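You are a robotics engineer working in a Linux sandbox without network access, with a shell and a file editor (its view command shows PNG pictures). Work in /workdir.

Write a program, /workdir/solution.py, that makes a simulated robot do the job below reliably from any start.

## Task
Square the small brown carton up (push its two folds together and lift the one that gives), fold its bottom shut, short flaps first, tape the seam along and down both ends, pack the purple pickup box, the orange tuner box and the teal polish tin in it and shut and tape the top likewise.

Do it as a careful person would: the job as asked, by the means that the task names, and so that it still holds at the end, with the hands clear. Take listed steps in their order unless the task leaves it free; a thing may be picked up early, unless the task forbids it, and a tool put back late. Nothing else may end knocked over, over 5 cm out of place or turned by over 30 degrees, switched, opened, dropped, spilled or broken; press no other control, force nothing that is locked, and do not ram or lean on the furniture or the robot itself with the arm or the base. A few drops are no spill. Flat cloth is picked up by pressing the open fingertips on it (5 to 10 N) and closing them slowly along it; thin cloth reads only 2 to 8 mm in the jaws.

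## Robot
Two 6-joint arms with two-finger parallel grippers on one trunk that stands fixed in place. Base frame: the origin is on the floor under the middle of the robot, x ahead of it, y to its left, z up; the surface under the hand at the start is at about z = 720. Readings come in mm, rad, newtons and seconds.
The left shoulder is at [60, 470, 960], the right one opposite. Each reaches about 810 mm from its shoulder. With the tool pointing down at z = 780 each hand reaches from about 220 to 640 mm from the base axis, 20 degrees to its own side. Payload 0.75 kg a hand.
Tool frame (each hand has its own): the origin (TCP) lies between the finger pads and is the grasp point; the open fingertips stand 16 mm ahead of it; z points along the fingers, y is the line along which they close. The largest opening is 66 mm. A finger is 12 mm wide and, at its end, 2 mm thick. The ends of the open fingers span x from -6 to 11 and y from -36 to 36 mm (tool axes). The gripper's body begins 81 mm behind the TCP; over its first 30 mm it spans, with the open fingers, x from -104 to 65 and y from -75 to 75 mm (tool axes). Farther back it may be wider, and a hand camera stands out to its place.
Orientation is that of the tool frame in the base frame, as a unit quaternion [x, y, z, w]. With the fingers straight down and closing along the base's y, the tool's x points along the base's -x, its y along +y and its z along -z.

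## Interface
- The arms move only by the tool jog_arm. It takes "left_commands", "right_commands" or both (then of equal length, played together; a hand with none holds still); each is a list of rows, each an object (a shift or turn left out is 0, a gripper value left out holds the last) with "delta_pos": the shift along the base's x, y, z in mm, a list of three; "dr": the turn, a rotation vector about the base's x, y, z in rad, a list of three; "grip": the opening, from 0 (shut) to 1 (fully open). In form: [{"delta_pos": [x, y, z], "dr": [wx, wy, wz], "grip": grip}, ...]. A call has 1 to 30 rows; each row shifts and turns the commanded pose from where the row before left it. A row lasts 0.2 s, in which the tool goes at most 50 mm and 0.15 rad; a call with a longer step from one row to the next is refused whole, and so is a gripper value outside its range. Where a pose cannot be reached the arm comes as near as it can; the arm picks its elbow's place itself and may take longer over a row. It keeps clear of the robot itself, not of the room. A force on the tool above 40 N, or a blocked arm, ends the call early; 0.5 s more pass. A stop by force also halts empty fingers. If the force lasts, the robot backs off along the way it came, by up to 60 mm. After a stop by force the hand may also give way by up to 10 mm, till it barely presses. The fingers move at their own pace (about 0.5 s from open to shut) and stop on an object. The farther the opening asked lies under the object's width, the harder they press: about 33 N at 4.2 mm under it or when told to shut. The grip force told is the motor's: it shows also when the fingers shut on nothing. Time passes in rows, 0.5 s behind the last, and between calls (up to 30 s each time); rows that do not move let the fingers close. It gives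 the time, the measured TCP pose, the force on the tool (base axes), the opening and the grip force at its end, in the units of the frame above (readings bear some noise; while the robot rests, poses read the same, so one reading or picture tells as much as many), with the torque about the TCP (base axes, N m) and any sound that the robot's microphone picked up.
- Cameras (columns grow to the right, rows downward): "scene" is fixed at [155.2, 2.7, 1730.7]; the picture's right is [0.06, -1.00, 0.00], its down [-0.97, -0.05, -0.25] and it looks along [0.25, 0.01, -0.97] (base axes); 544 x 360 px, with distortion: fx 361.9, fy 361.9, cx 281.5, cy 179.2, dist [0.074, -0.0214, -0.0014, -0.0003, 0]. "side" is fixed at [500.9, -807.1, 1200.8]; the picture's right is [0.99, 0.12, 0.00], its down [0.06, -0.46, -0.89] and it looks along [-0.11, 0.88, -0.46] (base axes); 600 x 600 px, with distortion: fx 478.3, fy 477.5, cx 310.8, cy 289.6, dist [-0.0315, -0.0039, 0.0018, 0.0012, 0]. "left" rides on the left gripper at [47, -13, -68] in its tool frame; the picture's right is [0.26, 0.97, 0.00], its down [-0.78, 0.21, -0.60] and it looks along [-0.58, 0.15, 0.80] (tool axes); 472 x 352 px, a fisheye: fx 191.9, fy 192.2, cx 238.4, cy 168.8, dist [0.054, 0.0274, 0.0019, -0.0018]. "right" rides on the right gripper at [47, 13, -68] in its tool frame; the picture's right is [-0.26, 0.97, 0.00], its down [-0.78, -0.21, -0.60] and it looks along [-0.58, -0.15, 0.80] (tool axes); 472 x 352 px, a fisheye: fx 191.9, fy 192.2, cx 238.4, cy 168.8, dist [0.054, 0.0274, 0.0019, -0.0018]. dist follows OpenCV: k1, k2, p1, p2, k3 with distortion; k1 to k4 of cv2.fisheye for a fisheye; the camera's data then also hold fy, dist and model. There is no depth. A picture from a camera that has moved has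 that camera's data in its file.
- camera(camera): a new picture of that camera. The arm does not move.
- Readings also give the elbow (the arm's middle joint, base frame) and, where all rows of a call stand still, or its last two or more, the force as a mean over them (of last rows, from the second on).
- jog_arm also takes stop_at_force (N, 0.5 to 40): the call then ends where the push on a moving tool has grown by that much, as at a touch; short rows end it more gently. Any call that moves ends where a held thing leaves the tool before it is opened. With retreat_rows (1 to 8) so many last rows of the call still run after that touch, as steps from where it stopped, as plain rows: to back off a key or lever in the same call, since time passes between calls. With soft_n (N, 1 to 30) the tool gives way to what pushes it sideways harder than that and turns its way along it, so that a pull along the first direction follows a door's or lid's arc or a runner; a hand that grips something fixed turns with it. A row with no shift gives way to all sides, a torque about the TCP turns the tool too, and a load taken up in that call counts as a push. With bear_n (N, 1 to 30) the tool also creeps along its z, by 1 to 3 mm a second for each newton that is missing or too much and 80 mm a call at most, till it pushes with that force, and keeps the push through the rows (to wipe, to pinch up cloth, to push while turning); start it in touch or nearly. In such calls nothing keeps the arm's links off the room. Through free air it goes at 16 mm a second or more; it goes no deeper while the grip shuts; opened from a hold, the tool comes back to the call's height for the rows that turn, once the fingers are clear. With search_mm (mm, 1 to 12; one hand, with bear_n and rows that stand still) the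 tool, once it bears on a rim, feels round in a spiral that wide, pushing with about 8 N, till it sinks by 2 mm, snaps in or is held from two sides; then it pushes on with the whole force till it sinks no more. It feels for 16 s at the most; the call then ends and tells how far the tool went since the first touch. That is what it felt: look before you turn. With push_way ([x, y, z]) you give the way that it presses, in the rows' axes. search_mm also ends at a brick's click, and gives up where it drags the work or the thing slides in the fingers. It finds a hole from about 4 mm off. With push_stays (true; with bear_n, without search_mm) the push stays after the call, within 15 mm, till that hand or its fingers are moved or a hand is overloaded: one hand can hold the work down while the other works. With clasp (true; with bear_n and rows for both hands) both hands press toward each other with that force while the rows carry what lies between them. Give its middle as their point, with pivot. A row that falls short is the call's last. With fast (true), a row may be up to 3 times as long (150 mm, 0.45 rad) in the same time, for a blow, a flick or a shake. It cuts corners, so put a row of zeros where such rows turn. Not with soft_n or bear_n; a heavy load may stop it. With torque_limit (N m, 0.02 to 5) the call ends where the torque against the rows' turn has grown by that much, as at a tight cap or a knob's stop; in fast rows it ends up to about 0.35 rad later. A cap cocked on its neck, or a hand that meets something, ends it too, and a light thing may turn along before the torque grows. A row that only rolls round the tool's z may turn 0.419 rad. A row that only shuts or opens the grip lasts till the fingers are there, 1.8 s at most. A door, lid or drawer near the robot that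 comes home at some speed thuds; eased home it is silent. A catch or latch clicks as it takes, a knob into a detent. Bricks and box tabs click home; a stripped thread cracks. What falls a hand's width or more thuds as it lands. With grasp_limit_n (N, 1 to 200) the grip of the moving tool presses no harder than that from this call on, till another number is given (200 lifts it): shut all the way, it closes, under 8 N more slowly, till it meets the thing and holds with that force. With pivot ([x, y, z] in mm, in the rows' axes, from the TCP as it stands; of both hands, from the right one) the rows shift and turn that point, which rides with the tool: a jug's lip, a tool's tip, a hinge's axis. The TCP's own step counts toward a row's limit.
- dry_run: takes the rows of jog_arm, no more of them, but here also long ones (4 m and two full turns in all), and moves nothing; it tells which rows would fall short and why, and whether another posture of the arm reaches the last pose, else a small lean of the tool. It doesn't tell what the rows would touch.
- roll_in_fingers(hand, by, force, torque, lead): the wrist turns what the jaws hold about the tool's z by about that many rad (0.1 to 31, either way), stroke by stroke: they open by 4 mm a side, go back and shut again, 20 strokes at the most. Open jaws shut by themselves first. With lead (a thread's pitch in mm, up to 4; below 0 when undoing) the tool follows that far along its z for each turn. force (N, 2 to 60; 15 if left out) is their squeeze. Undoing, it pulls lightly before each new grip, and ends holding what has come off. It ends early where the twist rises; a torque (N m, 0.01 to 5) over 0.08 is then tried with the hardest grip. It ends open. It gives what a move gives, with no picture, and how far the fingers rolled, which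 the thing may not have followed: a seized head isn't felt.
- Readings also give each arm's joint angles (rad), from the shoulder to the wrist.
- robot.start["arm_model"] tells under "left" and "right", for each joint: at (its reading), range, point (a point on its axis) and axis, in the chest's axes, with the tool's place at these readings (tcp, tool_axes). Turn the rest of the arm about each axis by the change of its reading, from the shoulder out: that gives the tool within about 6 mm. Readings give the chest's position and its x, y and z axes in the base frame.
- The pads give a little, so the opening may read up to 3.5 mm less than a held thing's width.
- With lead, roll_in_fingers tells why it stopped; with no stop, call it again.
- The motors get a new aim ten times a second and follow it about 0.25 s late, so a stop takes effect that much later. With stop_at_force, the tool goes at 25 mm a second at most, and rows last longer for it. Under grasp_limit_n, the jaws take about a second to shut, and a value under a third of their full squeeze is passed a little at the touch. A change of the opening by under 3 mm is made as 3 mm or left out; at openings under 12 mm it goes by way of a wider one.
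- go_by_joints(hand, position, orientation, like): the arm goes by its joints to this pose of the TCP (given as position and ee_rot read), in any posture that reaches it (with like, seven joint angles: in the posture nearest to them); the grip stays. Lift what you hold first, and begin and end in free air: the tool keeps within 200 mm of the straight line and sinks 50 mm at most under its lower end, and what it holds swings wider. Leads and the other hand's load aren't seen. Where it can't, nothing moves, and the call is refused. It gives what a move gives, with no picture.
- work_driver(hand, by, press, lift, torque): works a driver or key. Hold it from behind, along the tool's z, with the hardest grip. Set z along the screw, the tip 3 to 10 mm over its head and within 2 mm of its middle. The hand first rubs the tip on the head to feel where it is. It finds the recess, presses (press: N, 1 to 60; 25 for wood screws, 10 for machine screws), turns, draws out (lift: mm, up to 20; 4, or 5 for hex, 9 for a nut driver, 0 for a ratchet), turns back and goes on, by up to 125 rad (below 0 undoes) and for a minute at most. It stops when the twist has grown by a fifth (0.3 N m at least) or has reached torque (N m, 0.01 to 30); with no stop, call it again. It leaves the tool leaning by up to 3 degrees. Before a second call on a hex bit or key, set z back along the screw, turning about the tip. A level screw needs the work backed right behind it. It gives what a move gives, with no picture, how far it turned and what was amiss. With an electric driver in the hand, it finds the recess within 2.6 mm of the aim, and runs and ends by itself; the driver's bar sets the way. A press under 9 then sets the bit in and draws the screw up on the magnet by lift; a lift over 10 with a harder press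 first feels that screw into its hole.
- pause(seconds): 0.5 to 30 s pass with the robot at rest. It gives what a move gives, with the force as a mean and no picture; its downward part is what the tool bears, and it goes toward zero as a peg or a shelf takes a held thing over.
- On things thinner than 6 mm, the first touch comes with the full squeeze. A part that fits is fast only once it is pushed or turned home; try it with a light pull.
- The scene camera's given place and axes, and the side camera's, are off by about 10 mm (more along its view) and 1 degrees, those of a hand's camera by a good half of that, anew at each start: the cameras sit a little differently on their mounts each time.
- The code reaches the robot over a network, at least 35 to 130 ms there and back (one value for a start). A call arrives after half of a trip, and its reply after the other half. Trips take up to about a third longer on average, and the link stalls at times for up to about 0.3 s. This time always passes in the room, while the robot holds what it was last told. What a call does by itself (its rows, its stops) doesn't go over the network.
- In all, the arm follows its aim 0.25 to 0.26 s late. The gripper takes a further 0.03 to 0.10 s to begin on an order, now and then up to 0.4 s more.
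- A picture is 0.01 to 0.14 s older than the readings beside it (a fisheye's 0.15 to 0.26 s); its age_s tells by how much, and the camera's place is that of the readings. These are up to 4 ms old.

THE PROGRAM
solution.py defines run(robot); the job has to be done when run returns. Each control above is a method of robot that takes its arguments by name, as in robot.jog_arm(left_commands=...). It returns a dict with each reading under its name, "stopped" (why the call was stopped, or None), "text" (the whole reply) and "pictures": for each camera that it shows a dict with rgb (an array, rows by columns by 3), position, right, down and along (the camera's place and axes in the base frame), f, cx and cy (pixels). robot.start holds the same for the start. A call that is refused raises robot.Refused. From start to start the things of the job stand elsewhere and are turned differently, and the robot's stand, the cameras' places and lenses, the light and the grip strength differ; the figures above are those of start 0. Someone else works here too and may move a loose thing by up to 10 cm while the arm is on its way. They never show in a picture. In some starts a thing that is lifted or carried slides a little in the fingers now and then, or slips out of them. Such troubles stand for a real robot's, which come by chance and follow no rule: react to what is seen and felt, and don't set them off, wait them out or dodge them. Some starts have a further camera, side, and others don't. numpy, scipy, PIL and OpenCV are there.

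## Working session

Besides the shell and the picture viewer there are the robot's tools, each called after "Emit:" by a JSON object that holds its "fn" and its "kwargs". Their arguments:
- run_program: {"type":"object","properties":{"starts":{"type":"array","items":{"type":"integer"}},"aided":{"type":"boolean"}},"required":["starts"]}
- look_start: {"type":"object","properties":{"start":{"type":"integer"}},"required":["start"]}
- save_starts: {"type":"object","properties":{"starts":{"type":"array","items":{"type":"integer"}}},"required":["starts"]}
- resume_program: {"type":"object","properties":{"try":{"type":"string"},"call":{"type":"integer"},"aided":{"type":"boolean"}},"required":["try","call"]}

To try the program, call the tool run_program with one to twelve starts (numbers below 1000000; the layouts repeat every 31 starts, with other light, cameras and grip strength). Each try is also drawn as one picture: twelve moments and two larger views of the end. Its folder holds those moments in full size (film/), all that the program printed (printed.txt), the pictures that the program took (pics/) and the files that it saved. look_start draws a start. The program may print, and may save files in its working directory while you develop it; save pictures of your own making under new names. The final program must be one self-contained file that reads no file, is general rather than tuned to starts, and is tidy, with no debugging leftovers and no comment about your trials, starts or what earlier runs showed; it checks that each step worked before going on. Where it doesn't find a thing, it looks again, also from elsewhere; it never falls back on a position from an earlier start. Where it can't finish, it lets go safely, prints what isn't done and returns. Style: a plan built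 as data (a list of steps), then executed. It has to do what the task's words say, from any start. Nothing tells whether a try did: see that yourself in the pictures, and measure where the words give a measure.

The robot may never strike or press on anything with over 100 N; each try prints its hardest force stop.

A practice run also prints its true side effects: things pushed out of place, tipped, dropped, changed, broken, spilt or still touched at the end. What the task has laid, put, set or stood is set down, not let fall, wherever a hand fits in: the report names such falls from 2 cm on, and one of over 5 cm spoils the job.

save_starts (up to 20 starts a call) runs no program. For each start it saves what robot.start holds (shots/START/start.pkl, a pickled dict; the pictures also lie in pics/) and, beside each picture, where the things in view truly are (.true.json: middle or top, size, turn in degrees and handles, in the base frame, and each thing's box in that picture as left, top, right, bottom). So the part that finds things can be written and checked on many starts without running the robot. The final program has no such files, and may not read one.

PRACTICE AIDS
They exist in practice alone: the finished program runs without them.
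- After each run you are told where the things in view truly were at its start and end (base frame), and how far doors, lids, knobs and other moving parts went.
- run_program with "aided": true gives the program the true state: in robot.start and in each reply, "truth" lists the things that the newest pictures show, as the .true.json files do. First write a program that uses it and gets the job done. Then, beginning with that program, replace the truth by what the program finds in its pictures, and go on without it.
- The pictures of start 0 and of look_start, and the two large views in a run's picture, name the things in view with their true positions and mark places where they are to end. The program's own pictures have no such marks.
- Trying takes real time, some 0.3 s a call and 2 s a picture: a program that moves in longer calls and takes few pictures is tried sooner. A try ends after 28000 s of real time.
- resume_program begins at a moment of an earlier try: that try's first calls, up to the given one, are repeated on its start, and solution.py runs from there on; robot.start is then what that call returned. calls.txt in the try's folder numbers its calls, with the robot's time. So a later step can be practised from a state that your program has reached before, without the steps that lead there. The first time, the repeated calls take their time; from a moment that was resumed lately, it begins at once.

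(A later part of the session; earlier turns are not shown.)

```bash
cd /workdir; cat src/j_pack.py src/y_plan.py
```

```text
# ---------------------------------------------------------------------------------------------------------------------
# Turning the carton over and packing it
# ---------------------------------------------------------------------------------------------------------------------
TURNING, PACKING = (385, -125, -70), (418, -195, -52)
AXLE, FLOOR, CARRYING, STOWING_TILT = 60, TABLE + 2 * CARD, TABLE + 245, 24
SLOTS = {'purple box': 54, 'orange box': -54, 'tin': 0}


def clasping(carton, stance, height, angle, back, push):
    """The left tip, on which the carton turns, and the right fingers, which turn it by its other end wall."""
    along, middle = carton.axes[:, 0], at_height(carton.middle, TABLE + height)
    half = along * (LONG / 2 + CARD + back)
    driver = turn(along, angle) @ aim(carton.yaw + 180, 90 - 12 * cosd(angle), 180)
    return (Pose.touching(middle - half + Z * 8, aim(carton.yaw + stance[0], stance[1]), TIP_HIGH, 0, along * push),
            Pose.touching(middle + half, driver, TIP, 40, -along * push))


def turning(carton, stance):
    start = 2 * LONG_HINGE + FLAP - AXLE
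    return [clasping(carton, stance, *stage) for stage in (
        (start + 60, 0, 45, 0), (start, 0, 25, 0), (start, 0, 4, 0), (start, 0, 0, 13),
        *((180, angle, 0, 13) for angle in range(0, 181, 15)),
        (AXLE + 35, 180, 0, 13), (AXLE, 180, 0, 13), (AXLE, 180, 0, 1), (AXLE + 4, 180, 30, 0), (AXLE + 150, 180, 45, 0))]


def turning_site(job):
    """The least cost of turning the carton over, and the place for it."""
    def cost(place):
        carton = standing_carton(*place, BOTTOM)
        return (job.effort(job.both(turning(carton, (-15, 54))), 'carton') + lack(room_for(carton, job.obstacles('carton')), 36)
                + job.effort({hand: [cornering(carton, hand, 52, 45)] for hand in job.hands}, 'carton')
                + norm(np.subtract(place, TURNING) / (400, 400, 100)))

    return minimise(cost, (385, 345), (-125, -80, -35), (-70, -54))


def turn_over(job):
    def stance_for(carton):
        return min(((round(job.effort(job.both(turning(carton, stance)), 'carton'), 1), stance)
                    for stance in product((-15, -25, 0, 15), (54, 48, 60))), key=lambda found: found[0])

    if job.carton.upper_end == TOP:
        return
    least, place = with_gun_aside(job, turning_site)
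    log('  turning at', place, '%.2f' % least)
    bring(job, *place)
    stance = stance_for(job.carton)[1]
    for hand, path in job.both(turning(job.carton, stance)).items():
        job.reach(hand, path, 'carton')
    carton = job.check('carton', *job.hands)
    _, ready, near, clasped, lifted, *rolls, low, down, eased, back, clear = turning(carton, stance)
    job.settle(job.both([ready]))
    job.move(job.both([near, clasped]), speed=25)
    sh(job, 'clasped %s' % (stance,), *job.hands)
    job.move(job.both([lifted]), speed=50)
    sh(job, 'lifted', *job.hands)
    for k in range(0, 12, 4):
        job.move(job.both(rolls[k:k + 4]), spin=28)
        sh(job, 'rolled', *job.hands)
    job.move(job.both([low]), speed=50)
    sh(job, 'low', *job.hands)
    job.move(job.both([down]), speed=20)
    sh(job, 'down', *job.hands)
    job.move(job.both([eased]), speed=30)
    sh(job, 'eased', *job.hands)
    job.move(job.both([back, clear]), speed=70)
    job.things['carton'] = standing_carton(*carton.middle[:2], carton.yaw, TOP)
    job.see('carton')


def astride(thing, side, tilt, ahead=0, depth=8):
    """Open fingers across a box or a tin, with the tool tilted along it or so far to the side of that."""
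    return Pose(thing.middle + heading(thing.yaw + side) * ahead + Z * (thing.size[2] / 2 - depth), aim(thing.yaw + side, tilt), JAWS)


def leaning(grip, lean):
    return grip.turned(np.cross(grip.R[:, 1], Z), lean, grip.p - Z * 8)


def holding(held, thing):
    """The hand's pose that brings the thing in it to this place."""
    R = thing.axes @ held.axes.T
    return Pose(thing.middle - R @ held.middle, R)


def sides_of(thing):
    return range(0, 360, 20 if isinstance(thing, Tin) else 180)


def packing_grip(thing, side):
    """The hand has to keep to the carton's far wall, so it takes a box off its middle."""
    return astride(thing, side, STOWING_TILT, -2 if isinstance(thing, Tin) else 21, 7)


def stowed(carton, held, along, lean=0):
    """The hand's pose with the thing on the carton's floor, so far along it and leaning so far toward that end."""
    far = heading(carton.yaw + 90)
    end = Pose(carton.middle + carton.axes[:, 0] * along + far * 28, turn(far, -lean) @ aim(carton.yaw + 90, STOWING_TILT))
    return end + Z * (FLOOR - held.carried(end).boxes()[0].corners()[:, 2].min())


def stowing(carton, held, grip, slot):
    """From the grip to the middle of the carton, where the hand has room, and a little toward the slot."""
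    end = stowed(carton, held, slot / 4)
    return [replace(pose, p=at_height(pose.p, CARRYING), gap=None) for pose in (grip, end)] + [end + Z * 60, end]


def carrying_effort(job, hand, name, grip, path):
    """The cost of taking the thing by the grip and going along the path."""
    return (strain(hand, [grip.back(65), grip, *path], job.obstacles(name, 'carton', *(other for other in SLOTS if packed(job, other))))[0]
            + lack(hand.clearance(hand.joints_near(grip, hand.joints)[None], [hull_of(job.carton)])[0], 25))


def hull_of(carton):
    return Box(carton.middle + Z * FLAP / 2, carton.axes, vec(LONG, SHORT, 2 * LONG_HINGE + FLAP) + 2 * CARD)


def best_packing(job, name, thing):
    """The least cost at which the right hand packs the thing from where it is, and the side from which it grips."""
    def cost(side):
        grip = packing_grip(thing, side)
        return carrying_effort(job, job.right, name, grip, stowing(job.carton, thing.within(grip), grip, SLOTS[name]))

    outward = azimuth(thing.middle - job.right.shoulder) - thing.yaw
    side = min(sides_of(thing), key=lambda side: abs(wrap(side - outward)))
    return cost(side), side


def pick(job, hand, name, gripping, force, lean=0):
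    """Take a box or the tin, after a last look with the hand's own camera. Leaning pads bring it into line with them."""
    job.check(name, hand)
    job.look(name, job.views(hand, fixed=()))
    thing = job.things[name]
    level = gripping(thing)
    grip = leaning(level, lean)
    job.settle({hand: grip.back(32)}, within=1.5, speed=70)
    job.move({hand: grip}, speed=40)
    ri(job, 'astride', hand, name)
    if hand.miss[2] > 7:
        raise Trouble(f'a finger has landed on the {name}')
    job.grasp(hand, name, thing.size[1] - 6, thing.size[1] + 4, force)
    held, hand.source = thing.within(hand.at), hand.at
    hand.held = replace(held, middle=held.middle * (1, 0, 1), axes=thing.within(level).axes)
    ri(job, 'held', hand, name)


def set_down(job, hand, name, end, gap):
    job.settle({hand: end + Z * 12}, speed=60)
    ri(job, 'low', hand, name)
    if not job.touch(hand, -Z, 12):
        raise Trouble(f'the {name} does not touch down')
    job.shift({hand: -Z * 3}, speed=15)
    ri(job, 'down', hand, name)
    job.things[name] = hand.held.carried(hand.at).laid()
    job.let_go(hand, gap)
    ri(job, 'open', hand, name)


def pass_on(job, name):
    """The left hand sets the thing on a free spot of the table, turned as the right hand needs it."""
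    def placed(x, y, yaw):
        return thing.placed(vec(x, y, 0), yaw).laid()

    def path(grip, held, goal):
        return [replace(grip + Z * 62, gap=None), holding(held, goal) + Z * 75, holding(held, goal)]

    def spot_cost(values):
        goal = placed(*values)
        return (best_packing(job, name, goal)[0] + carrying_effort(job, hand, name, astride(goal, 180, 0), [])
                + lack(room_for(goal, [PLATE, hull_of(job.carton), *job.obstacles(name, 'carton')]), 25))

    def cost(choice):
        yaw, side, tilt, lean = choice
        level = astride(thing, side, tilt)
        grip, goal = leaning(level, lean), placed(x, y, yaw)
        return (carrying_effort(job, hand, name, grip, path(grip, thing.within(level), goal))
                + abs(tilt) / 200 + abs(lean) / 30 + abs(wrap(yaw - thing.yaw)) / 3000)

    hand, thing = job.left, job.things[name]
    least, (x, y, yaw) = minimise(spot_cost, range(250, 440, 45), range(-60, 100, 35), (50, 75))
    yaws, leans = (range(0, 360, 60), [0]) if isinstance(thing, Tin) else ((yaw, yaw + 180), (0, 6, -6, 12, -12))
    yaw, side, tilt, lean = choice = min(product(yaws, sides_of(thing), (0, 12, -12, 24, -24), leans), key=cost)
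    log('  spot', np.round([x, y, yaw]), choice[1:], '%.2f %.2f' % (least, cost(choice)))
    level = astride(thing, side, tilt)
    grip = leaning(level, lean)
    job.reach(hand, [grip.back(65), grip, *path(grip, thing.within(level), placed(x, y, yaw))], name, 'carton')
    pick(job, hand, name, lambda thing: astride(thing, side, tilt), 14, lean)
    *over, end = path(hand.goal, hand.held, placed(x, y, yaw))
    job.move({hand: over}, speed=120)
    set_down(job, hand, name, end, JAWS)
    job.shift({hand: Z * 60}, speed=90)
    job.find_again(name)


def packed(job, name):
    return hull_of(job.carton).distance(job.things[name].middle) < -15


def still_packed(job, name):
    """Whether the thing shows in the carton, or else is nowhere to be seen beside it."""
    if not packed(job, name):
        return False
    job.park()
    thing, (view,) = job.things[name], job.views(fixed=['scene'])
    top = thing.point(0, 0, thing.size[2] / 2) + (CORNERS[::2] * thing.size * (0.2, 0.2, 0)) @ thing.axes.T
    log('  shows', sample(view.colours[thing.colour], view.camera.pixel(top)).round(1))
    if sample(view.colours[thing.colour], view.camera.pixel(top)).mean() < 0.2:
        job.spot_in(view, name, thing.laid(), thing.middle, 300)
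    return packed(job, name)


def shove_to_end(job, name):
    """Take the box anew by its upper edge and slide it to its end, leaning so as to stay clear of the short flap."""
    hand, thing = job.right, job.things[name]
    grip = replace(hand.goal, p=at_height(hand.at.p, FLOOR + thing.size[2] + 2))
    held = thing.within(grip)
    job.settle({hand: grip}, within=1.5, speed=30)
    job.grasp(hand, name, thing.size[1] - 6, thing.size[1] + 4, 15)
    ri(job, 'again', hand, name)
    end = stowed(job.carton, held, SLOTS[name], 18 * np.sign(SLOTS[name]))
    job.move({hand: [grip.toward(end, 0.5) + Z * 4, end + Z * 2]}, speed=30, spin=10)
    ri(job, 'at end', hand, name)
    job.things[name] = held.carried(hand.at).laid(FLOOR)
    job.let_go(hand, JAWS)
    ri(job, 'open', hand, name)
    job.shift({hand: -end.R[:, 2] * 20 + Z * 12}, speed=50)


def pack(job, name):
    hand = job.right
    if still_packed(job, name):
        return
    bring(job, *PACKING)
    if best_packing(job, name, job.find_again(name))[0] > 0.9:
        pass_on(job, name)
    thing, along = job.things[name], SLOTS[name]
    side = best_packing(job, name, thing)[1]
    grip = packing_grip(thing, side)
    job.reach(hand, [grip.back(65), grip, *stowing(job.carton, thing.within(grip), grip, along)], 'carton', *SLOTS)
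    pick(job, hand, name, lambda thing: packing_grip(thing, side), 200)
    high, over, inside, end = stowing(job.carton, hand.held, hand.goal, along)
    job.move({hand: [high, over]}, speed=120)
    job.settle({hand: over + -Z * 20})
    ri(job, 'over', hand, name)
    job.move({hand: inside}, speed=60)
    set_down(job, hand, name, end, min(JAWS, thing.size[1] + 12))
    job.things[name] = job.things[name].laid(FLOOR)
    if along:
        shove_to_end(job, name)
    job.move({hand: [inside, over]}, speed=70)
    job.see('carton')
    if not still_packed(job, name):
        raise Trouble(f'the {name} is not in the carton')


# ---------------------------------------------------------------------------------------------------------------------
# The plan
# ---------------------------------------------------------------------------------------------------------------------
ATTEMPTS = 5
PLAN = [
    ('look round and calibrate', survey),
    ('square the carton up', square_up),
    ('stand it on end', stand_up),
    ('fold the short bottom flaps', fold_short_flaps),
    ('fold the long bottom flaps', fold_long_flaps),
    ('tape the bottom', tape),
    ('leave the gun where it was', straighten_gun),
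    ('turn the carton over', turn_over),
    ('pack the purple box', pack, 'purple box'),
    ('pack the orange box', pack, 'orange box'),
    ('pack the tin', pack, 'tin'),
    ('fold the short top flaps', fold_short_flaps),
    ('fold the long top flaps', fold_long_flaps),
    ('tape the top', tape),
    ('leave the gun where it was', straighten_gun),
]


def let_go_safely(job):
    """Put down what the hands hold, and draw them back the way their fingers point."""
    job.release(*job.hands)
    for hand in sorted(job.hands, key=lambda hand: bool(hand.held)):
        name = hand.holds
        if hand.held and hand.gap < 10:
            job.things[name] = hand.held.carried(hand.at).laid()
            job.let_go(hand, JAWS)
        elif name == 'gun' and hand.held:
            job.shift({hand: Z * max(0, job.carton.middle[2] + 110 - hand.at.point(hand.held.point(*Gun.ROLLER))[2])}, speed=60)
            put_gun_back(job)
        elif hand.held:
            high = max(hand.at.p[2], CARRYING)
            job.move({hand: [replace(pose, p=at_height(pose.p, high)) for pose in (hand.at, hand.source)]}, speed=100)
            set_down(job, hand, name, hand.source, JAWS)
        elif name:
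            job.let_go(hand, min(JAWS, hand.gap + 30))
        if hand.clearance(hand.joints[None], job.obstacles())[0] < 25:
            job.move({hand: [hand.goal.back(60), hand.goal.back(60) + Z * 50]}, speed=60)
        job.park(hand)


def find_carton(job):
    """Find the carton again, however far it stands open or its upper flaps are folded."""
    carton = job.carton
    job.see('carton', carton, *([carton.sheared(shear) for shear in (2, 30, 55, 80)] if carton.lying else
                                [carton.bent(long, short, long, short) for long, short in ((0, 0), (0, 54), (52, 87), (90, 90))]))


def attempt(job, what, do, *arguments):
    """Do a step, and after any trouble look afresh and try again. False if it cannot be done."""
    for number in range(ATTEMPTS):
        try:
            if number and 'carton' in job.things:
                find_carton(job)
            do(job, *arguments)
            return True
        except Exception as trouble:
            print(f'{what}: {trouble}')
            job.noted_trouble(trouble)
        for _ in range(3):
            try:
                let_go_safely(job)
                break
            except Exception as trouble:
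                print(f'letting go: {trouble}')
    return False


def run(robot):
    job = Job(robot)
    for number, step in enumerate(PLAN):
        if not attempt(job, *step):
            print('Not done: ' + '; '.join(what for what, *_ in PLAN[number:]))
            return
    print('The carton is packed, shut and taped.')
```

```bash
cd /workdir; cat src/f_job.py src/e_sight.py
```

```text
# ---------------------------------------------------------------------------------------------------------------------
# What is known of the bench, and the moves and looks that all steps share
# ---------------------------------------------------------------------------------------------------------------------
PARK = (285, 552, 1090, 20, 10, 0)
LOOKOUTS = [(450, 200, 920, -80, 50, 160), (280, -30, 940, 10, 25, -5), (330, 100, 970, -30, 20, 0),
            (420, 220, 920, -125, 35, -35), (270, -30, 930, 20, 50, -130), (260, 290, 920, -80, 30, -25)]


def posture(hand, row):
    """Joint angles for a row of x, y, z, azimuth, tilt and roll of the left hand; mirrored for the right one."""
    x, y, z, toward, tilt, roll = row
    return hand.track([Pose(vec(x, y * hand.side, z), aim(toward * hand.side, tilt, roll * hand.side))], False)[0][0]


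def lack(have, ample):
    """A cost that is 0 where there is ample room and 1 where there is none."""
    return max(0.0, 1 - have / ample) ** 2


def strain(hand, poses, boxes):
    """The cost of following the poses past the boxes, and the joint angles to begin with."""
    options, steps = [], in_step({hand: poses}, 200, 50)[hand]
    hardest = int(np.argmax([norm(pose.force) for pose in steps]))
    for flipped in (False, True):
        q, room = hand.track(steps, flipped)
        cost = lack(room, 0.2) + 0.02 * (flipped != (hand.joints[4] < 0))
        if cost < 30:
            stretch = norm(hand.pose(q[hardest] + hand.give(q[hardest], steps[hardest])).p - hand.pose(q[hardest]).p)
            cost += lack(62 - stretch, 12) + lack(hand.clearance(q, boxes, max(pose.gap or 0 for pose in poses)).min(), 25)
        options.append((cost, q[0]))
    return min(options, key=lambda option: option[0])


def room_for(thing, boxes):
    """How far the thing keeps off the boxes, seen from above."""
    corners = np.array([box.corners() for box in thing.boxes()])[:, BOX_EDGES]
    points = corners[:, :, :1] + (corners[:, :, 1:] - corners[:, :, :1]) * np.linspace(0, 1, 5)[:, None]
    return min(replace(box, size=box.size + Z * 400).distance(points).min() for box in boxes)


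def descend(cost, values, steps):
    """Values near the given ones at which the cost is low, by trying ever shorter steps along each of them."""
    values = np.array(values, float)
    best = cost(values)
    for size in (1, 0.5, 0.25):
        for _ in range(6):
            tries = [values + step * size for step in np.concatenate([np.diag(steps), -np.diag(steps)])]
            costs = [cost(attempt) for attempt in tries]
            if min(costs) >= best:
                break
            best, values = min(costs), tries[int(np.argmin(costs))]
    return best, values


def minimise(cost, *ranges):
    """The least cost and its values, from the best few points of a grid."""
    starts = sorted(product(*ranges), key=cost)[:3]
    return min((descend(cost, start, [(r[1] - r[0]) / 2 for r in ranges]) for start in starts), key=lambda found: found[0])


class Job(Rig):
    def __init__(self, robot):
        super().__init__(robot)
        self.errors = {name: np.zeros(6) for name in ('scene', 'side') if name in robot.start['pictures']}
        self.things, self.leaflet, self.gun_home, self.gun_left = {}, [], None, None

    @property
    def carton(self):
        return self.things['carton']

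    def resting(self, *but):
        """The things that no hand holds."""
        return [thing for name, thing in self.things.items() if name not in (*but, self.left.holds, self.right.holds)]

    def obstacles(self, *but):
        return self.leaflet + [box for thing in self.resting(*but) for box in thing.boxes()]

    def views(self, *hands, fixed=None):
        """New pictures from the hands' cameras and from those that stand still."""
        if hands:
            self.wait(0.5)
        return [view_of(self.call('camera', camera=name)['pictures'][name], name, self.hands, self.errors.get(name))
                for name in [*(self.errors if fixed is None else fixed), *(hand.name for hand in hands)]]

    def park(self, *hands):
        for hand in hands or self.hands:
            if np.abs(posture(hand, PARK) - hand.joints).max() > 0.15:
                self.swing(hand, posture(hand, PARK), self.obstacles(), JAWS)

    def reach(self, hand, poses, *touched):
        """Go to the first pose in a posture from which the hand can follow the rest."""
        cost, q = strain(hand, poses, self.obstacles(*touched))
        if cost > 2.5:
            raise Trouble(f'the {hand.name} hand has no room for its next move')
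        self.swing(hand, q, self.obstacles(), poses[0].gap)

    def grasp(self, hand, what, least, most, force=200):
        self.grip({hand: 0}, grasp_limit_n=force)
        if not least < hand.gap < most:
            raise Trouble(f'the {what} is not between the fingers')
        hand.holds = what

    def effort(self, paths, *touched):
        boxes = self.obstacles(*touched)
        return sum(strain(hand, poses, boxes)[0] for hand, poses in paths.items())

    def both(self, pairs):
        """Paths for the two hands from pairs of poses."""
        return {hand: list(poses) for hand, poses in zip(self.hands, zip(*pairs))}

    def look(self, name, views, guesses=(), radius=0, angle=0):
        """Bring a thing's place up to date, searching so far round the guesses. False if it is not seen there."""
        guesses = list(guesses or [self.things[name]])
        if radius:
            afar, yaws = [view for view in views if not view.hand], np.arange(-angle, angle + 1, 3)
            peaks = sorted((peak for guess in guesses for peak in sweep(guess, afar, radius, yaws)), key=lambda peak: -peak[0])
            guesses = guesses[:1] + [guess for _, guess in peaks[:5]]
        (found,), result = best_fit(guesses, views, self.resting(name, 'board'))
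        seen = result.match > (0.4 if name == 'carton' else 0.3) and result.count > 12
        if seen:
            self.things[name] = found
        self.noted(name, found, result)
        return seen

    def see(self, name, *guesses):
        """Find a thing again, with the hands out of the way."""
        self.park()
        views = self.views()
        if not any(self.look(name, views, guesses, radius, angle) for radius, angle in ((39, 15), (126, 36), (220, 90))):
            raise Trouble(f'the {name} is not where or as it should be')
        return self.things[name]

    def check(self, name, *hands):
        """A last look at a thing from the hands that are about to touch it."""
        before = self.things[name]
        if not self.look(name, self.views(*hands)) or norm(self.things[name].middle - before.middle) > 20:
            raise Trouble(f'the {name} has moved')
        return self.things[name]

    def noted(self, *what):
        pass

    def find(self, name, thing, around, radius):
        """Look for a thing that lies flat: from above, failing that from the side and with the hands, and then farther round."""
        def all_views():
            yield from self.views()
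            yield from self.views(self.right if name == 'gun' else self.left, fixed=())
            for hand, row in product(self.hands, LOOKOUTS[1:3]):
                self.park(self.other(hand))
                self.swing(hand, posture(hand, row), self.obstacles(), JAWS)
                yield from self.views(hand, fixed=())

        tried = []
        for view in all_views():
            if self.spot_in(view, name, thing, around, radius):
                return
            tried.append(view)
        if not any(self.spot_in(view, name, thing, around, 2.5 * radius) for view in tried):
            raise Trouble(f'the {name} is not to be seen')

    def find_again(self, name):
        """Find a box, the tin or the gun near its last place, on the board or beside it."""
        self.park()
        self.find(name, self.things[name], self.things[name].middle, 170)
        thing, (board,) = self.things[name], self.things['board'].boxes()
        if name in goods():
            raised = board.distance(at_height(thing.middle, board.middle[2])) < 0
            self.things[name] = replace(thing, middle=thing.laid().middle + Z * board.size[2] * raised)
        self.park()
        self.look(name, self.views(*[self.right] * (name == 'gun')))
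        return self.things[name]

    def spot_in(self, view, name, thing, around, radius):
        usable = view.usable.copy()
        for box in self.obstacles(name, 'board', *(goods() if name == 'board' else ())):
            view.leave_out(box.corners(), 0)
        found, view.usable = spot(thing, view, around, radius), usable
        if found:
            self.things[name] = found
        return bool(found)


def survey(job):
    """Find all things, and learn from them where the cameras and the fingertips truly are."""
    job.things.clear()
    job.park()
    fixed = job.views()
    job.leaflet = find_leaflet(fixed[0])
    wanted = [('carton', flat_carton(), vec(400, -150, 0), 280), ('board', order_board(), vec(420, 200, 0), 280),
              *((name, thing, vec(420, 200, 0), 330) for name, thing in goods().items()),
              ('gun', Gun(vec(0, 0, TABLE + 29), np.eye(3)), vec(400, -480, 0), 240)]
    for name, *search in wanted:
        if not job.spot_in(fixed[0], name, *search):
            job.find(name, *search)
            job.park()
    views = list(fixed)
    for hand in job.hands:
        for row in LOOKOUTS:
            job.swing(hand, posture(hand, row), job.obstacles(), JAWS)
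            views += job.views(hand, fixed=())
        job.park(hand)
    marks = ['carton', 'board', 'purple box', 'orange box']
    fitted, offs = calibrate([job.things[name] for name in marks], views, job.hands)
    if fixed[0] not in offs or min(sum(view.hand is hand for view in offs) for hand in job.hands) < 4:
        raise Trouble('the pictures do not agree with each other')
    job.errors = {view.name: offs[view] for view in fixed if view in offs}
    job.things.update(zip(marks, fitted))
    views = job.views()
    for name, *search in wanted[:-1]:
        if name not in marks or not job.look(name, views):
            if not job.spot_in(views[0], name, *search):
                job.find(name, *search)
            job.look(name, views)
    job.gun_home = job.gun_left = job.find_again('gun')


# ---------------------------------------------------------------------------------------------------------------------
# Looking: pictures, finding things in them, and the calibration of cameras and joints
# ---------------------------------------------------------------------------------------------------------------------
def mounted(view, zero_error, mount_error):
    """Where a hand's camera truly was, given the errors of the joints' zeros and of its mount."""
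    told, true = view.hand.pose(view.told), view.hand.pose(view.told + zero_error)
    camera = view.given.moved(np.r_[told.R @ mount_error[:3], told.R @ mount_error[3:]])
    return camera.moved(np.r_[true.p - told.p, turn_between(told.R, true.R)], told.p)


def view_of(picture, name, hands, error):
    view = View(picture)
    view.name, view.hand = name, next((hand for hand in hands if hand.name == name), None)
    if view.hand:
        view.told = view.hand.joints - view.hand.zero_error
        view.camera = mounted(view, view.hand.zero_error, view.hand.mount_error)
    else:
        view.camera = view.given.moved(error)
    for hand in hands:
        elbow, wrist, tcp, forearm, _, tool = hand.links(hand.joints)
        parts = gripper_parts(hand.gap, hand.side)
        for part in parts[:3] if hand is view.hand else parts:
            view.leave_out(tcp + part @ tool.T, 7 if hand is view.hand else 2)
        if hand is not view.hand:
            cube = CORNERS @ forearm.T * 36
            for a, b in ((hand.shoulder, elbow), (elbow, wrist), (wrist, tcp - tool[:, 2] * 150)):
                view.leave_out(np.concatenate([a + cube, b + cube]), 2)
    return view


def refine(things, views, spread=(12, 12, 4), blurs=(4, 3, 2, 1.5, 1, 0.8, 0.7), start=None, others=()):
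    """The things moved onto their edges in the views, and how well they match there. Others may hide them."""
    count = len(spread) * len(things)
    screens = [box.corners()[BOX_FACES] for other in others for box in other.boxes()]

    def moved(values):
        return [thing.moved(by) for thing, by in zip(things, values[:count].reshape(len(things), -1))]

    def model(values):
        shown, result = moved(values), []
        for view, by in zip(views, values[count:].reshape(-1, 6)):
            outline = outline_of(shown, view.camera.place)
            result.append((view, view.camera.moved(by), Outline(outline.edges, np.concatenate([outline.faces, *screens]))))
        return result

    wobbles = [vec(2, 2, 2, 0.4, 0.4, 0.4) * bool(view.hand and len(views) > 1) for view in views]
    spreads = np.concatenate([np.tile(spread, len(things)), *wobbles])
    result = fit(model, np.zeros(len(spreads)), spreads, blurs, None if start is None else np.r_[start, np.zeros(6 * len(views))])
    return moved(result.values), result


def best_fit(guesses, views, others=()):
    fits = (refine([rival], views, rival.spread, others=others) for guess in guesses for rival in guess.rivals(views))
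    return max(fits, key=lambda found: found[1].score)


def sweep(thing, views, radius, yaws, count=4):
    """The few places near a thing's own that lay its outline best on edges in views from afar, with their scores."""
    dx, dy = np.meshgrid(*[np.arange(-radius, radius + 1, 3.0)] * 2)
    scores = np.zeros((len(yaws), *dx.shape))
    for view in views:
        slopes = [cv2.Sobel(view.marks, -1, *order, scale=0.2) for order in ((1, 0), (0, 1))]
        layers = []
        for angle in np.arange(0, 180, 22.5):
            size = norm(slopes[0] * cosd(angle) + slopes[1] * sind(angle)).astype(np.float32)
            size = size ** 2 / (size ** 2 + 0.07 ** 2)
            layers.append((cv2.GaussianBlur(size, (0, 0), 0.8) - cv2.GaussianBlur(size, (0, 0), 5)) * view.usable)
        for score, yaw in zip(scores, yaws):
            outline = thing.moved([0, 0, yaw]).outline(view.camera.place)
            which, share, pixels, normals = outline.pieces(view, view.camera, 9, everywhere=True)
            points = outline.points(which, share)
            steps = [(view.camera.pixel(points + way * 40) - view.camera.pixel(points - way * 40)) / 80 for way in (X, Y)]
            for pixel, normal, a, b in zip(pixels, normals, *steps):
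                layer = layers[round(azimuth(normal) / 22.5) % 8]
                score += sample(layer, pixel + dx[..., None] * a + dy[..., None] * b)
    found = []
    for _ in range(count):
        k, row, column = np.unravel_index(scores.argmax(), scores.shape)
        found.append((scores[k, row, column], thing.moved([dx[row, column], dy[row, column], yaws[k]])))
        scores[max(k - 2, 0):k + 3, max(row - 3, 0):row + 4, max(column - 3, 0):column + 4] = -np.inf
    return found


def tinted(gun, views):
    """The shift and turn at which the held gun's silhouette covers the strong colours in the views, and how much of it does."""
    def moved(by):
        return gun.moved([*by[:3], 0, *by[3:]])

    def cover(by):
        sums, bodies = np.zeros(2), moved(by).bodies()
        for view, tint in zip(views, tints):
            mask = np.zeros(tint.shape[:2], np.uint8)
            for body in bodies:
                hull = cv2.convexHull(np.round(view.camera.pixel(body) * 16).astype(np.int32))
                cv2.fillConvexPoly(mask, hull, 255, cv2.LINE_AA, 4)
            sums += mask.ravel().astype(np.float32) @ tint.reshape(-1, 2) / 255
        return sums

    def cost(by):
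        vivid, area = cover(by)
        return 8 * norm(by / vec(8, 4, 4, 8, 2)) ** 2 + area - 2 * vivid

    tints = []
    for view in views:
        strength = view.redness + view.yellowness
        vivid = above(strength, np.percentile(strength[view.usable > 0], 80) + 0.25, 0.3)
        tints.append(np.dstack([vivid * view.usable, view.usable]).astype(np.float32))
    _, by = minimise(cost, (0, 12), (0, 8), (0, 8), (0, 5, -5, 10, -10, 15), (0, 3))
    vivid, area = cover(by)
    return by, vivid / (area + 200)


def on_handle(gun, view):
    """The gun moved till its handle lies on the red band that the holding hand sees, and how clear the band's sides are.

    The band's width at either end tells how far that end is from the camera."""
    def redness(along, across):
        points = gun.middle + (face + along[:, None, None] * X + across[:, None] * Y) @ gun.axes.T
        return cv2.GaussianBlur(sample(red, view.camera.pixel(points)), (0, 0), 2).clip(0)

    def side(best):
        lean, column = np.unravel_index(best, sums.shape)
        return across[column] + leans[lean] * vec(-0.05, 0.05)

    red, face, eye = view.rgb.astype(np.float32) @ np.float32((1, -2, 1)), vec(*Gun.FACE), (view.camera.place - gun.middle) @ gun.axes
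    along, across, leans = np.arange(-8, -90, -1.0), np.arange(-25, 25, 0.1), np.arange(-160, 161, 2)
    band = redness(along, across)
    slope = np.gradient(band / (band.max(1, keepdims=True) + 20), axis=1)
    columns = np.arange(len(across))[:, None] + leans[:, None, None] * np.linspace(-0.5, 0.5, len(along))
    sums = sample(slope, np.stack(np.broadcast_arrays(columns, np.arange(len(along))), -1)).sum(2)
    left, right = side(sums.argmax()), side(sums.argmin())
    middle, scale, ahead = (left + right) / 2, Gun.BREADTH / np.maximum(right - left, 5), np.arange(-23, 37, 0.25)
    end = ahead[np.gradient(redness(ahead, middle[0] + np.arange(-4, 5)).mean(1)).argmin()]
    head, tail, tip = (eye + (face + (x, middle[k], 0) - eye) * scale[k] for x, k in ((along[0], 0), (along[-1], 1), (end, 0)))
    way = unit(head - tail)
    turned = gun.moved([0, 0, 0, *np.degrees(np.cross(X, way))])
    shift = gun.point(*head + way * ((tip - head) @ way)) - turned.point(*face)
    return replace(turned, middle=turned.middle + shift), min(sums.max(), -sums.min())


def slot_depth(carton, view):
    """How much darker the flat carton is where the slots between its upper flaps should be."""
    along, out = np.meshgrid(np.arange(-14, 15, 2.0), np.r_[-112:-58:4, 60:114:4])
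    points = carton.at(-1, 1) + along[..., None] * carton.axes[:, 0] + out[..., None] * carton.axes[:, 2]
    pixels = view.camera.pixel(points)
    tones = sample(view.tone, pixels)[(sample(view.usable, pixels) > 0.99).all(1)]
    return np.median(tones) - tones.mean(0).min() if len(tones) else 0.0


def spot(thing, view, around, radius):
    """Find a thing that lies on the table by its colours and then its edges, or None."""
    top = TABLE + 8 if isinstance(thing, Carton) else thing.middle[2] + thing.size[2] / 2 * (not isinstance(thing, Tin))
    plain = len(thing.paint()) == 1
    yaws = [0] if isinstance(thing, Tin) else range(0, 180 if plain else 360, 4 if plain else 6)
    peaks = locate(view, thing.paint(), top, around, radius, yaws, 4.0 if plain and len(yaws) > 1 else 2.5)
    peaks, fits = sorted(peaks, key=lambda peak: -peak[0]), []
    for k, (score, yaw, place) in enumerate(peaks):
        if score < max(0.25, 0.8 * peaks[0][0]) or len(fits) > 3 or any(abs(wrap(yaw - peak[1])) < 20 for peak in peaks[:k]):
            continue
        guess = thing.placed(place, yaw)
        if isinstance(thing, Carton):
            guess = max(guess, guess.moved([0, 0, 180]), key=lambda carton: slot_depth(carton, view))
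        (found,), result = best_fit([guess], [view])
        if result.match > 0.3 and (not isinstance(thing, Gun) or found.red_handle([view]) > 3):
            fits.append((score + result.match / 3, found))
    return max(fits, key=lambda found: found[0])[1] if fits else None


def find_leaflet(view):
    """A leaning wall that stands for the leaflet, set on the edge of its white face that is nearest to the robot."""
    white = cv2.morphologyEx((view.colours['white'] * view.usable > 0.7).astype(np.uint8), cv2.MORPH_CLOSE, np.ones((5, 5)))
    _, labels, stats, _ = cv2.connectedComponentsWithStats(white)
    points = view.camera.on_level(np.argwhere(labels > 0)[:, ::-1], TABLE)
    inside = (points[:, 0] > 480) & (points[:, 0] < 1100) & (np.abs(points[:, 1]) < 650)
    parts = labels[labels > 0]
    if inside.sum() < 300:
        return []
    hull = cv2.convexHull(points[inside & (parts == np.bincount(parts[inside]).argmax()), :2].astype(np.float32))[:, 0]
    hull = cv2.approxPolyDP(hull, 8, True)[:, 0]
    a, b = max(zip(hull, np.roll(hull, -1, 0)), key=lambda side: side[0][1] - side[1][1])
    axes = turn(Z, azimuth(a - b) - 90) @ turn(Y, 20)
    return [Box(at_height((a + b) / 2, TABLE) + axes @ vec(50, 0, 140), axes, vec(100, max(norm(a - b), 420) + 30, 300))]


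def align(view, things):
    """How the view's camera has to be moved to see the things where they are taken to be, or None."""
    outline = outline_of(things, view.camera.place)

    def model(by):
        return [(view, view.given.moved(by), outline)]

    spread, step = ([16] * 3 + [4] * 3, 3) if view.hand else ([14] * 3 + [1.5] * 3, 1)
    tries = np.concatenate([np.zeros((1, 3)), CORNERS, np.eye(3) * 2, np.eye(3) * -2]) * step
    rough = max((fit(model, np.zeros(6), spread, (7, 6, 5, 4, 3, 2, 1.5), np.r_[0, 0, 0, angles]) for angles in tries),
                key=lambda result: result.score)
    fine = fit(model, np.zeros(6), spread, (2, 1.5, 1, 1), rough.values)
    return fine.values if fine.match > 0.42 and fine.count > 50 else None


def bundle(things, starts, hands, blurs, loose=(30, 30, 3)):
    """Fit the things, the cameras and the joints' zeros together, from how each view is taken to lie off.

    Sets the hands' errors and the views' cameras; a view that fits ill with the rest is left out."""
    wobble, first = [1.5, 1.5, 1.5, 0.3, 0.3, 0.3], 24 + 3 * len(things)

    def parts(values):
        arms = {hand: (np.radians(part[:6]), part[6:]) for hand, part in zip(hands, values[:24].reshape(2, 12))}
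        moved = [thing.moved(by) for thing, by in zip(things, values[24:first].reshape(-1, 3))]
        return moved, arms, dict(zip(starts, values[first:].reshape(-1, 6)))

    def model(values):
        moved, arms, offs = parts(values)
        outline = outline_of(moved, None)
        return [(view, (mounted(view, *arms[view.hand]) if view.hand else view.given).moved(by), outline)
                for view, by in offs.items()]

    while True:
        spread = np.concatenate([[1.5, 1.5, 1.5, 4, 1.5, 3, 4, 4, 7, 0.6, 0.6, 0.6] * 2, list(loose) * len(things),
                                 *(wobble if view.hand else [10, 10, 10, 1, 1, 1] for view in starts)])
        start = np.concatenate([*(np.r_[np.degrees(hand.zero_error), hand.mount_error] for hand in hands),
                                np.zeros(3 * len(things)), *starts.values()])
        moved, arms, offs = parts(fit(model, np.zeros(len(spread)), spread, blurs, start).values)
        odd = {view: norm(by / wobble) for view, by in offs.items() if view.hand}
        if max(odd.values(), default=0) < 4.5:
            break
        del starts[max(odd, key=odd.get)]
    for hand in hands:
        hand.zero_error, hand.mount_error = arms[hand]
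    return moved, offs


def calibrate(things, views, hands, loose=(30, 30, 3)):
    """Make all views agree, first on the first thing alone. Gives the things and how each view of use lay off."""
    starts = {view: align(view, things[:1]) for view in views}
    (lead,), offs = bundle(things[:1], {v: by for v, by in starts.items() if by is not None}, hands, (1, 1.5, 1.5, 1, 1), loose)
    before = views[0].camera
    for view in views:
        view.camera = mounted(view, view.hand.zero_error, view.hand.mount_error) if view.hand else view.given
        view.camera = view.camera.moved(offs.get(view, np.zeros(6)))
    others = [thing.placed(views[0].camera.on_level(before.pixel(thing.middle), thing.middle[2]), thing.yaw) for thing in things[1:]]
    if loose[0]:
        others, _ = refine(others, views, blurs=(6, 5, 4, 3, 2, 1.5))
    else:
        others = things[1:]
    starts = {view: offs.get(view, np.zeros(6)) for view in views if view.hand or view in offs}
    return bundle([lead, *others], starts, hands, (3, 2, 1.5, 1, 1, 0.8), loose)
```

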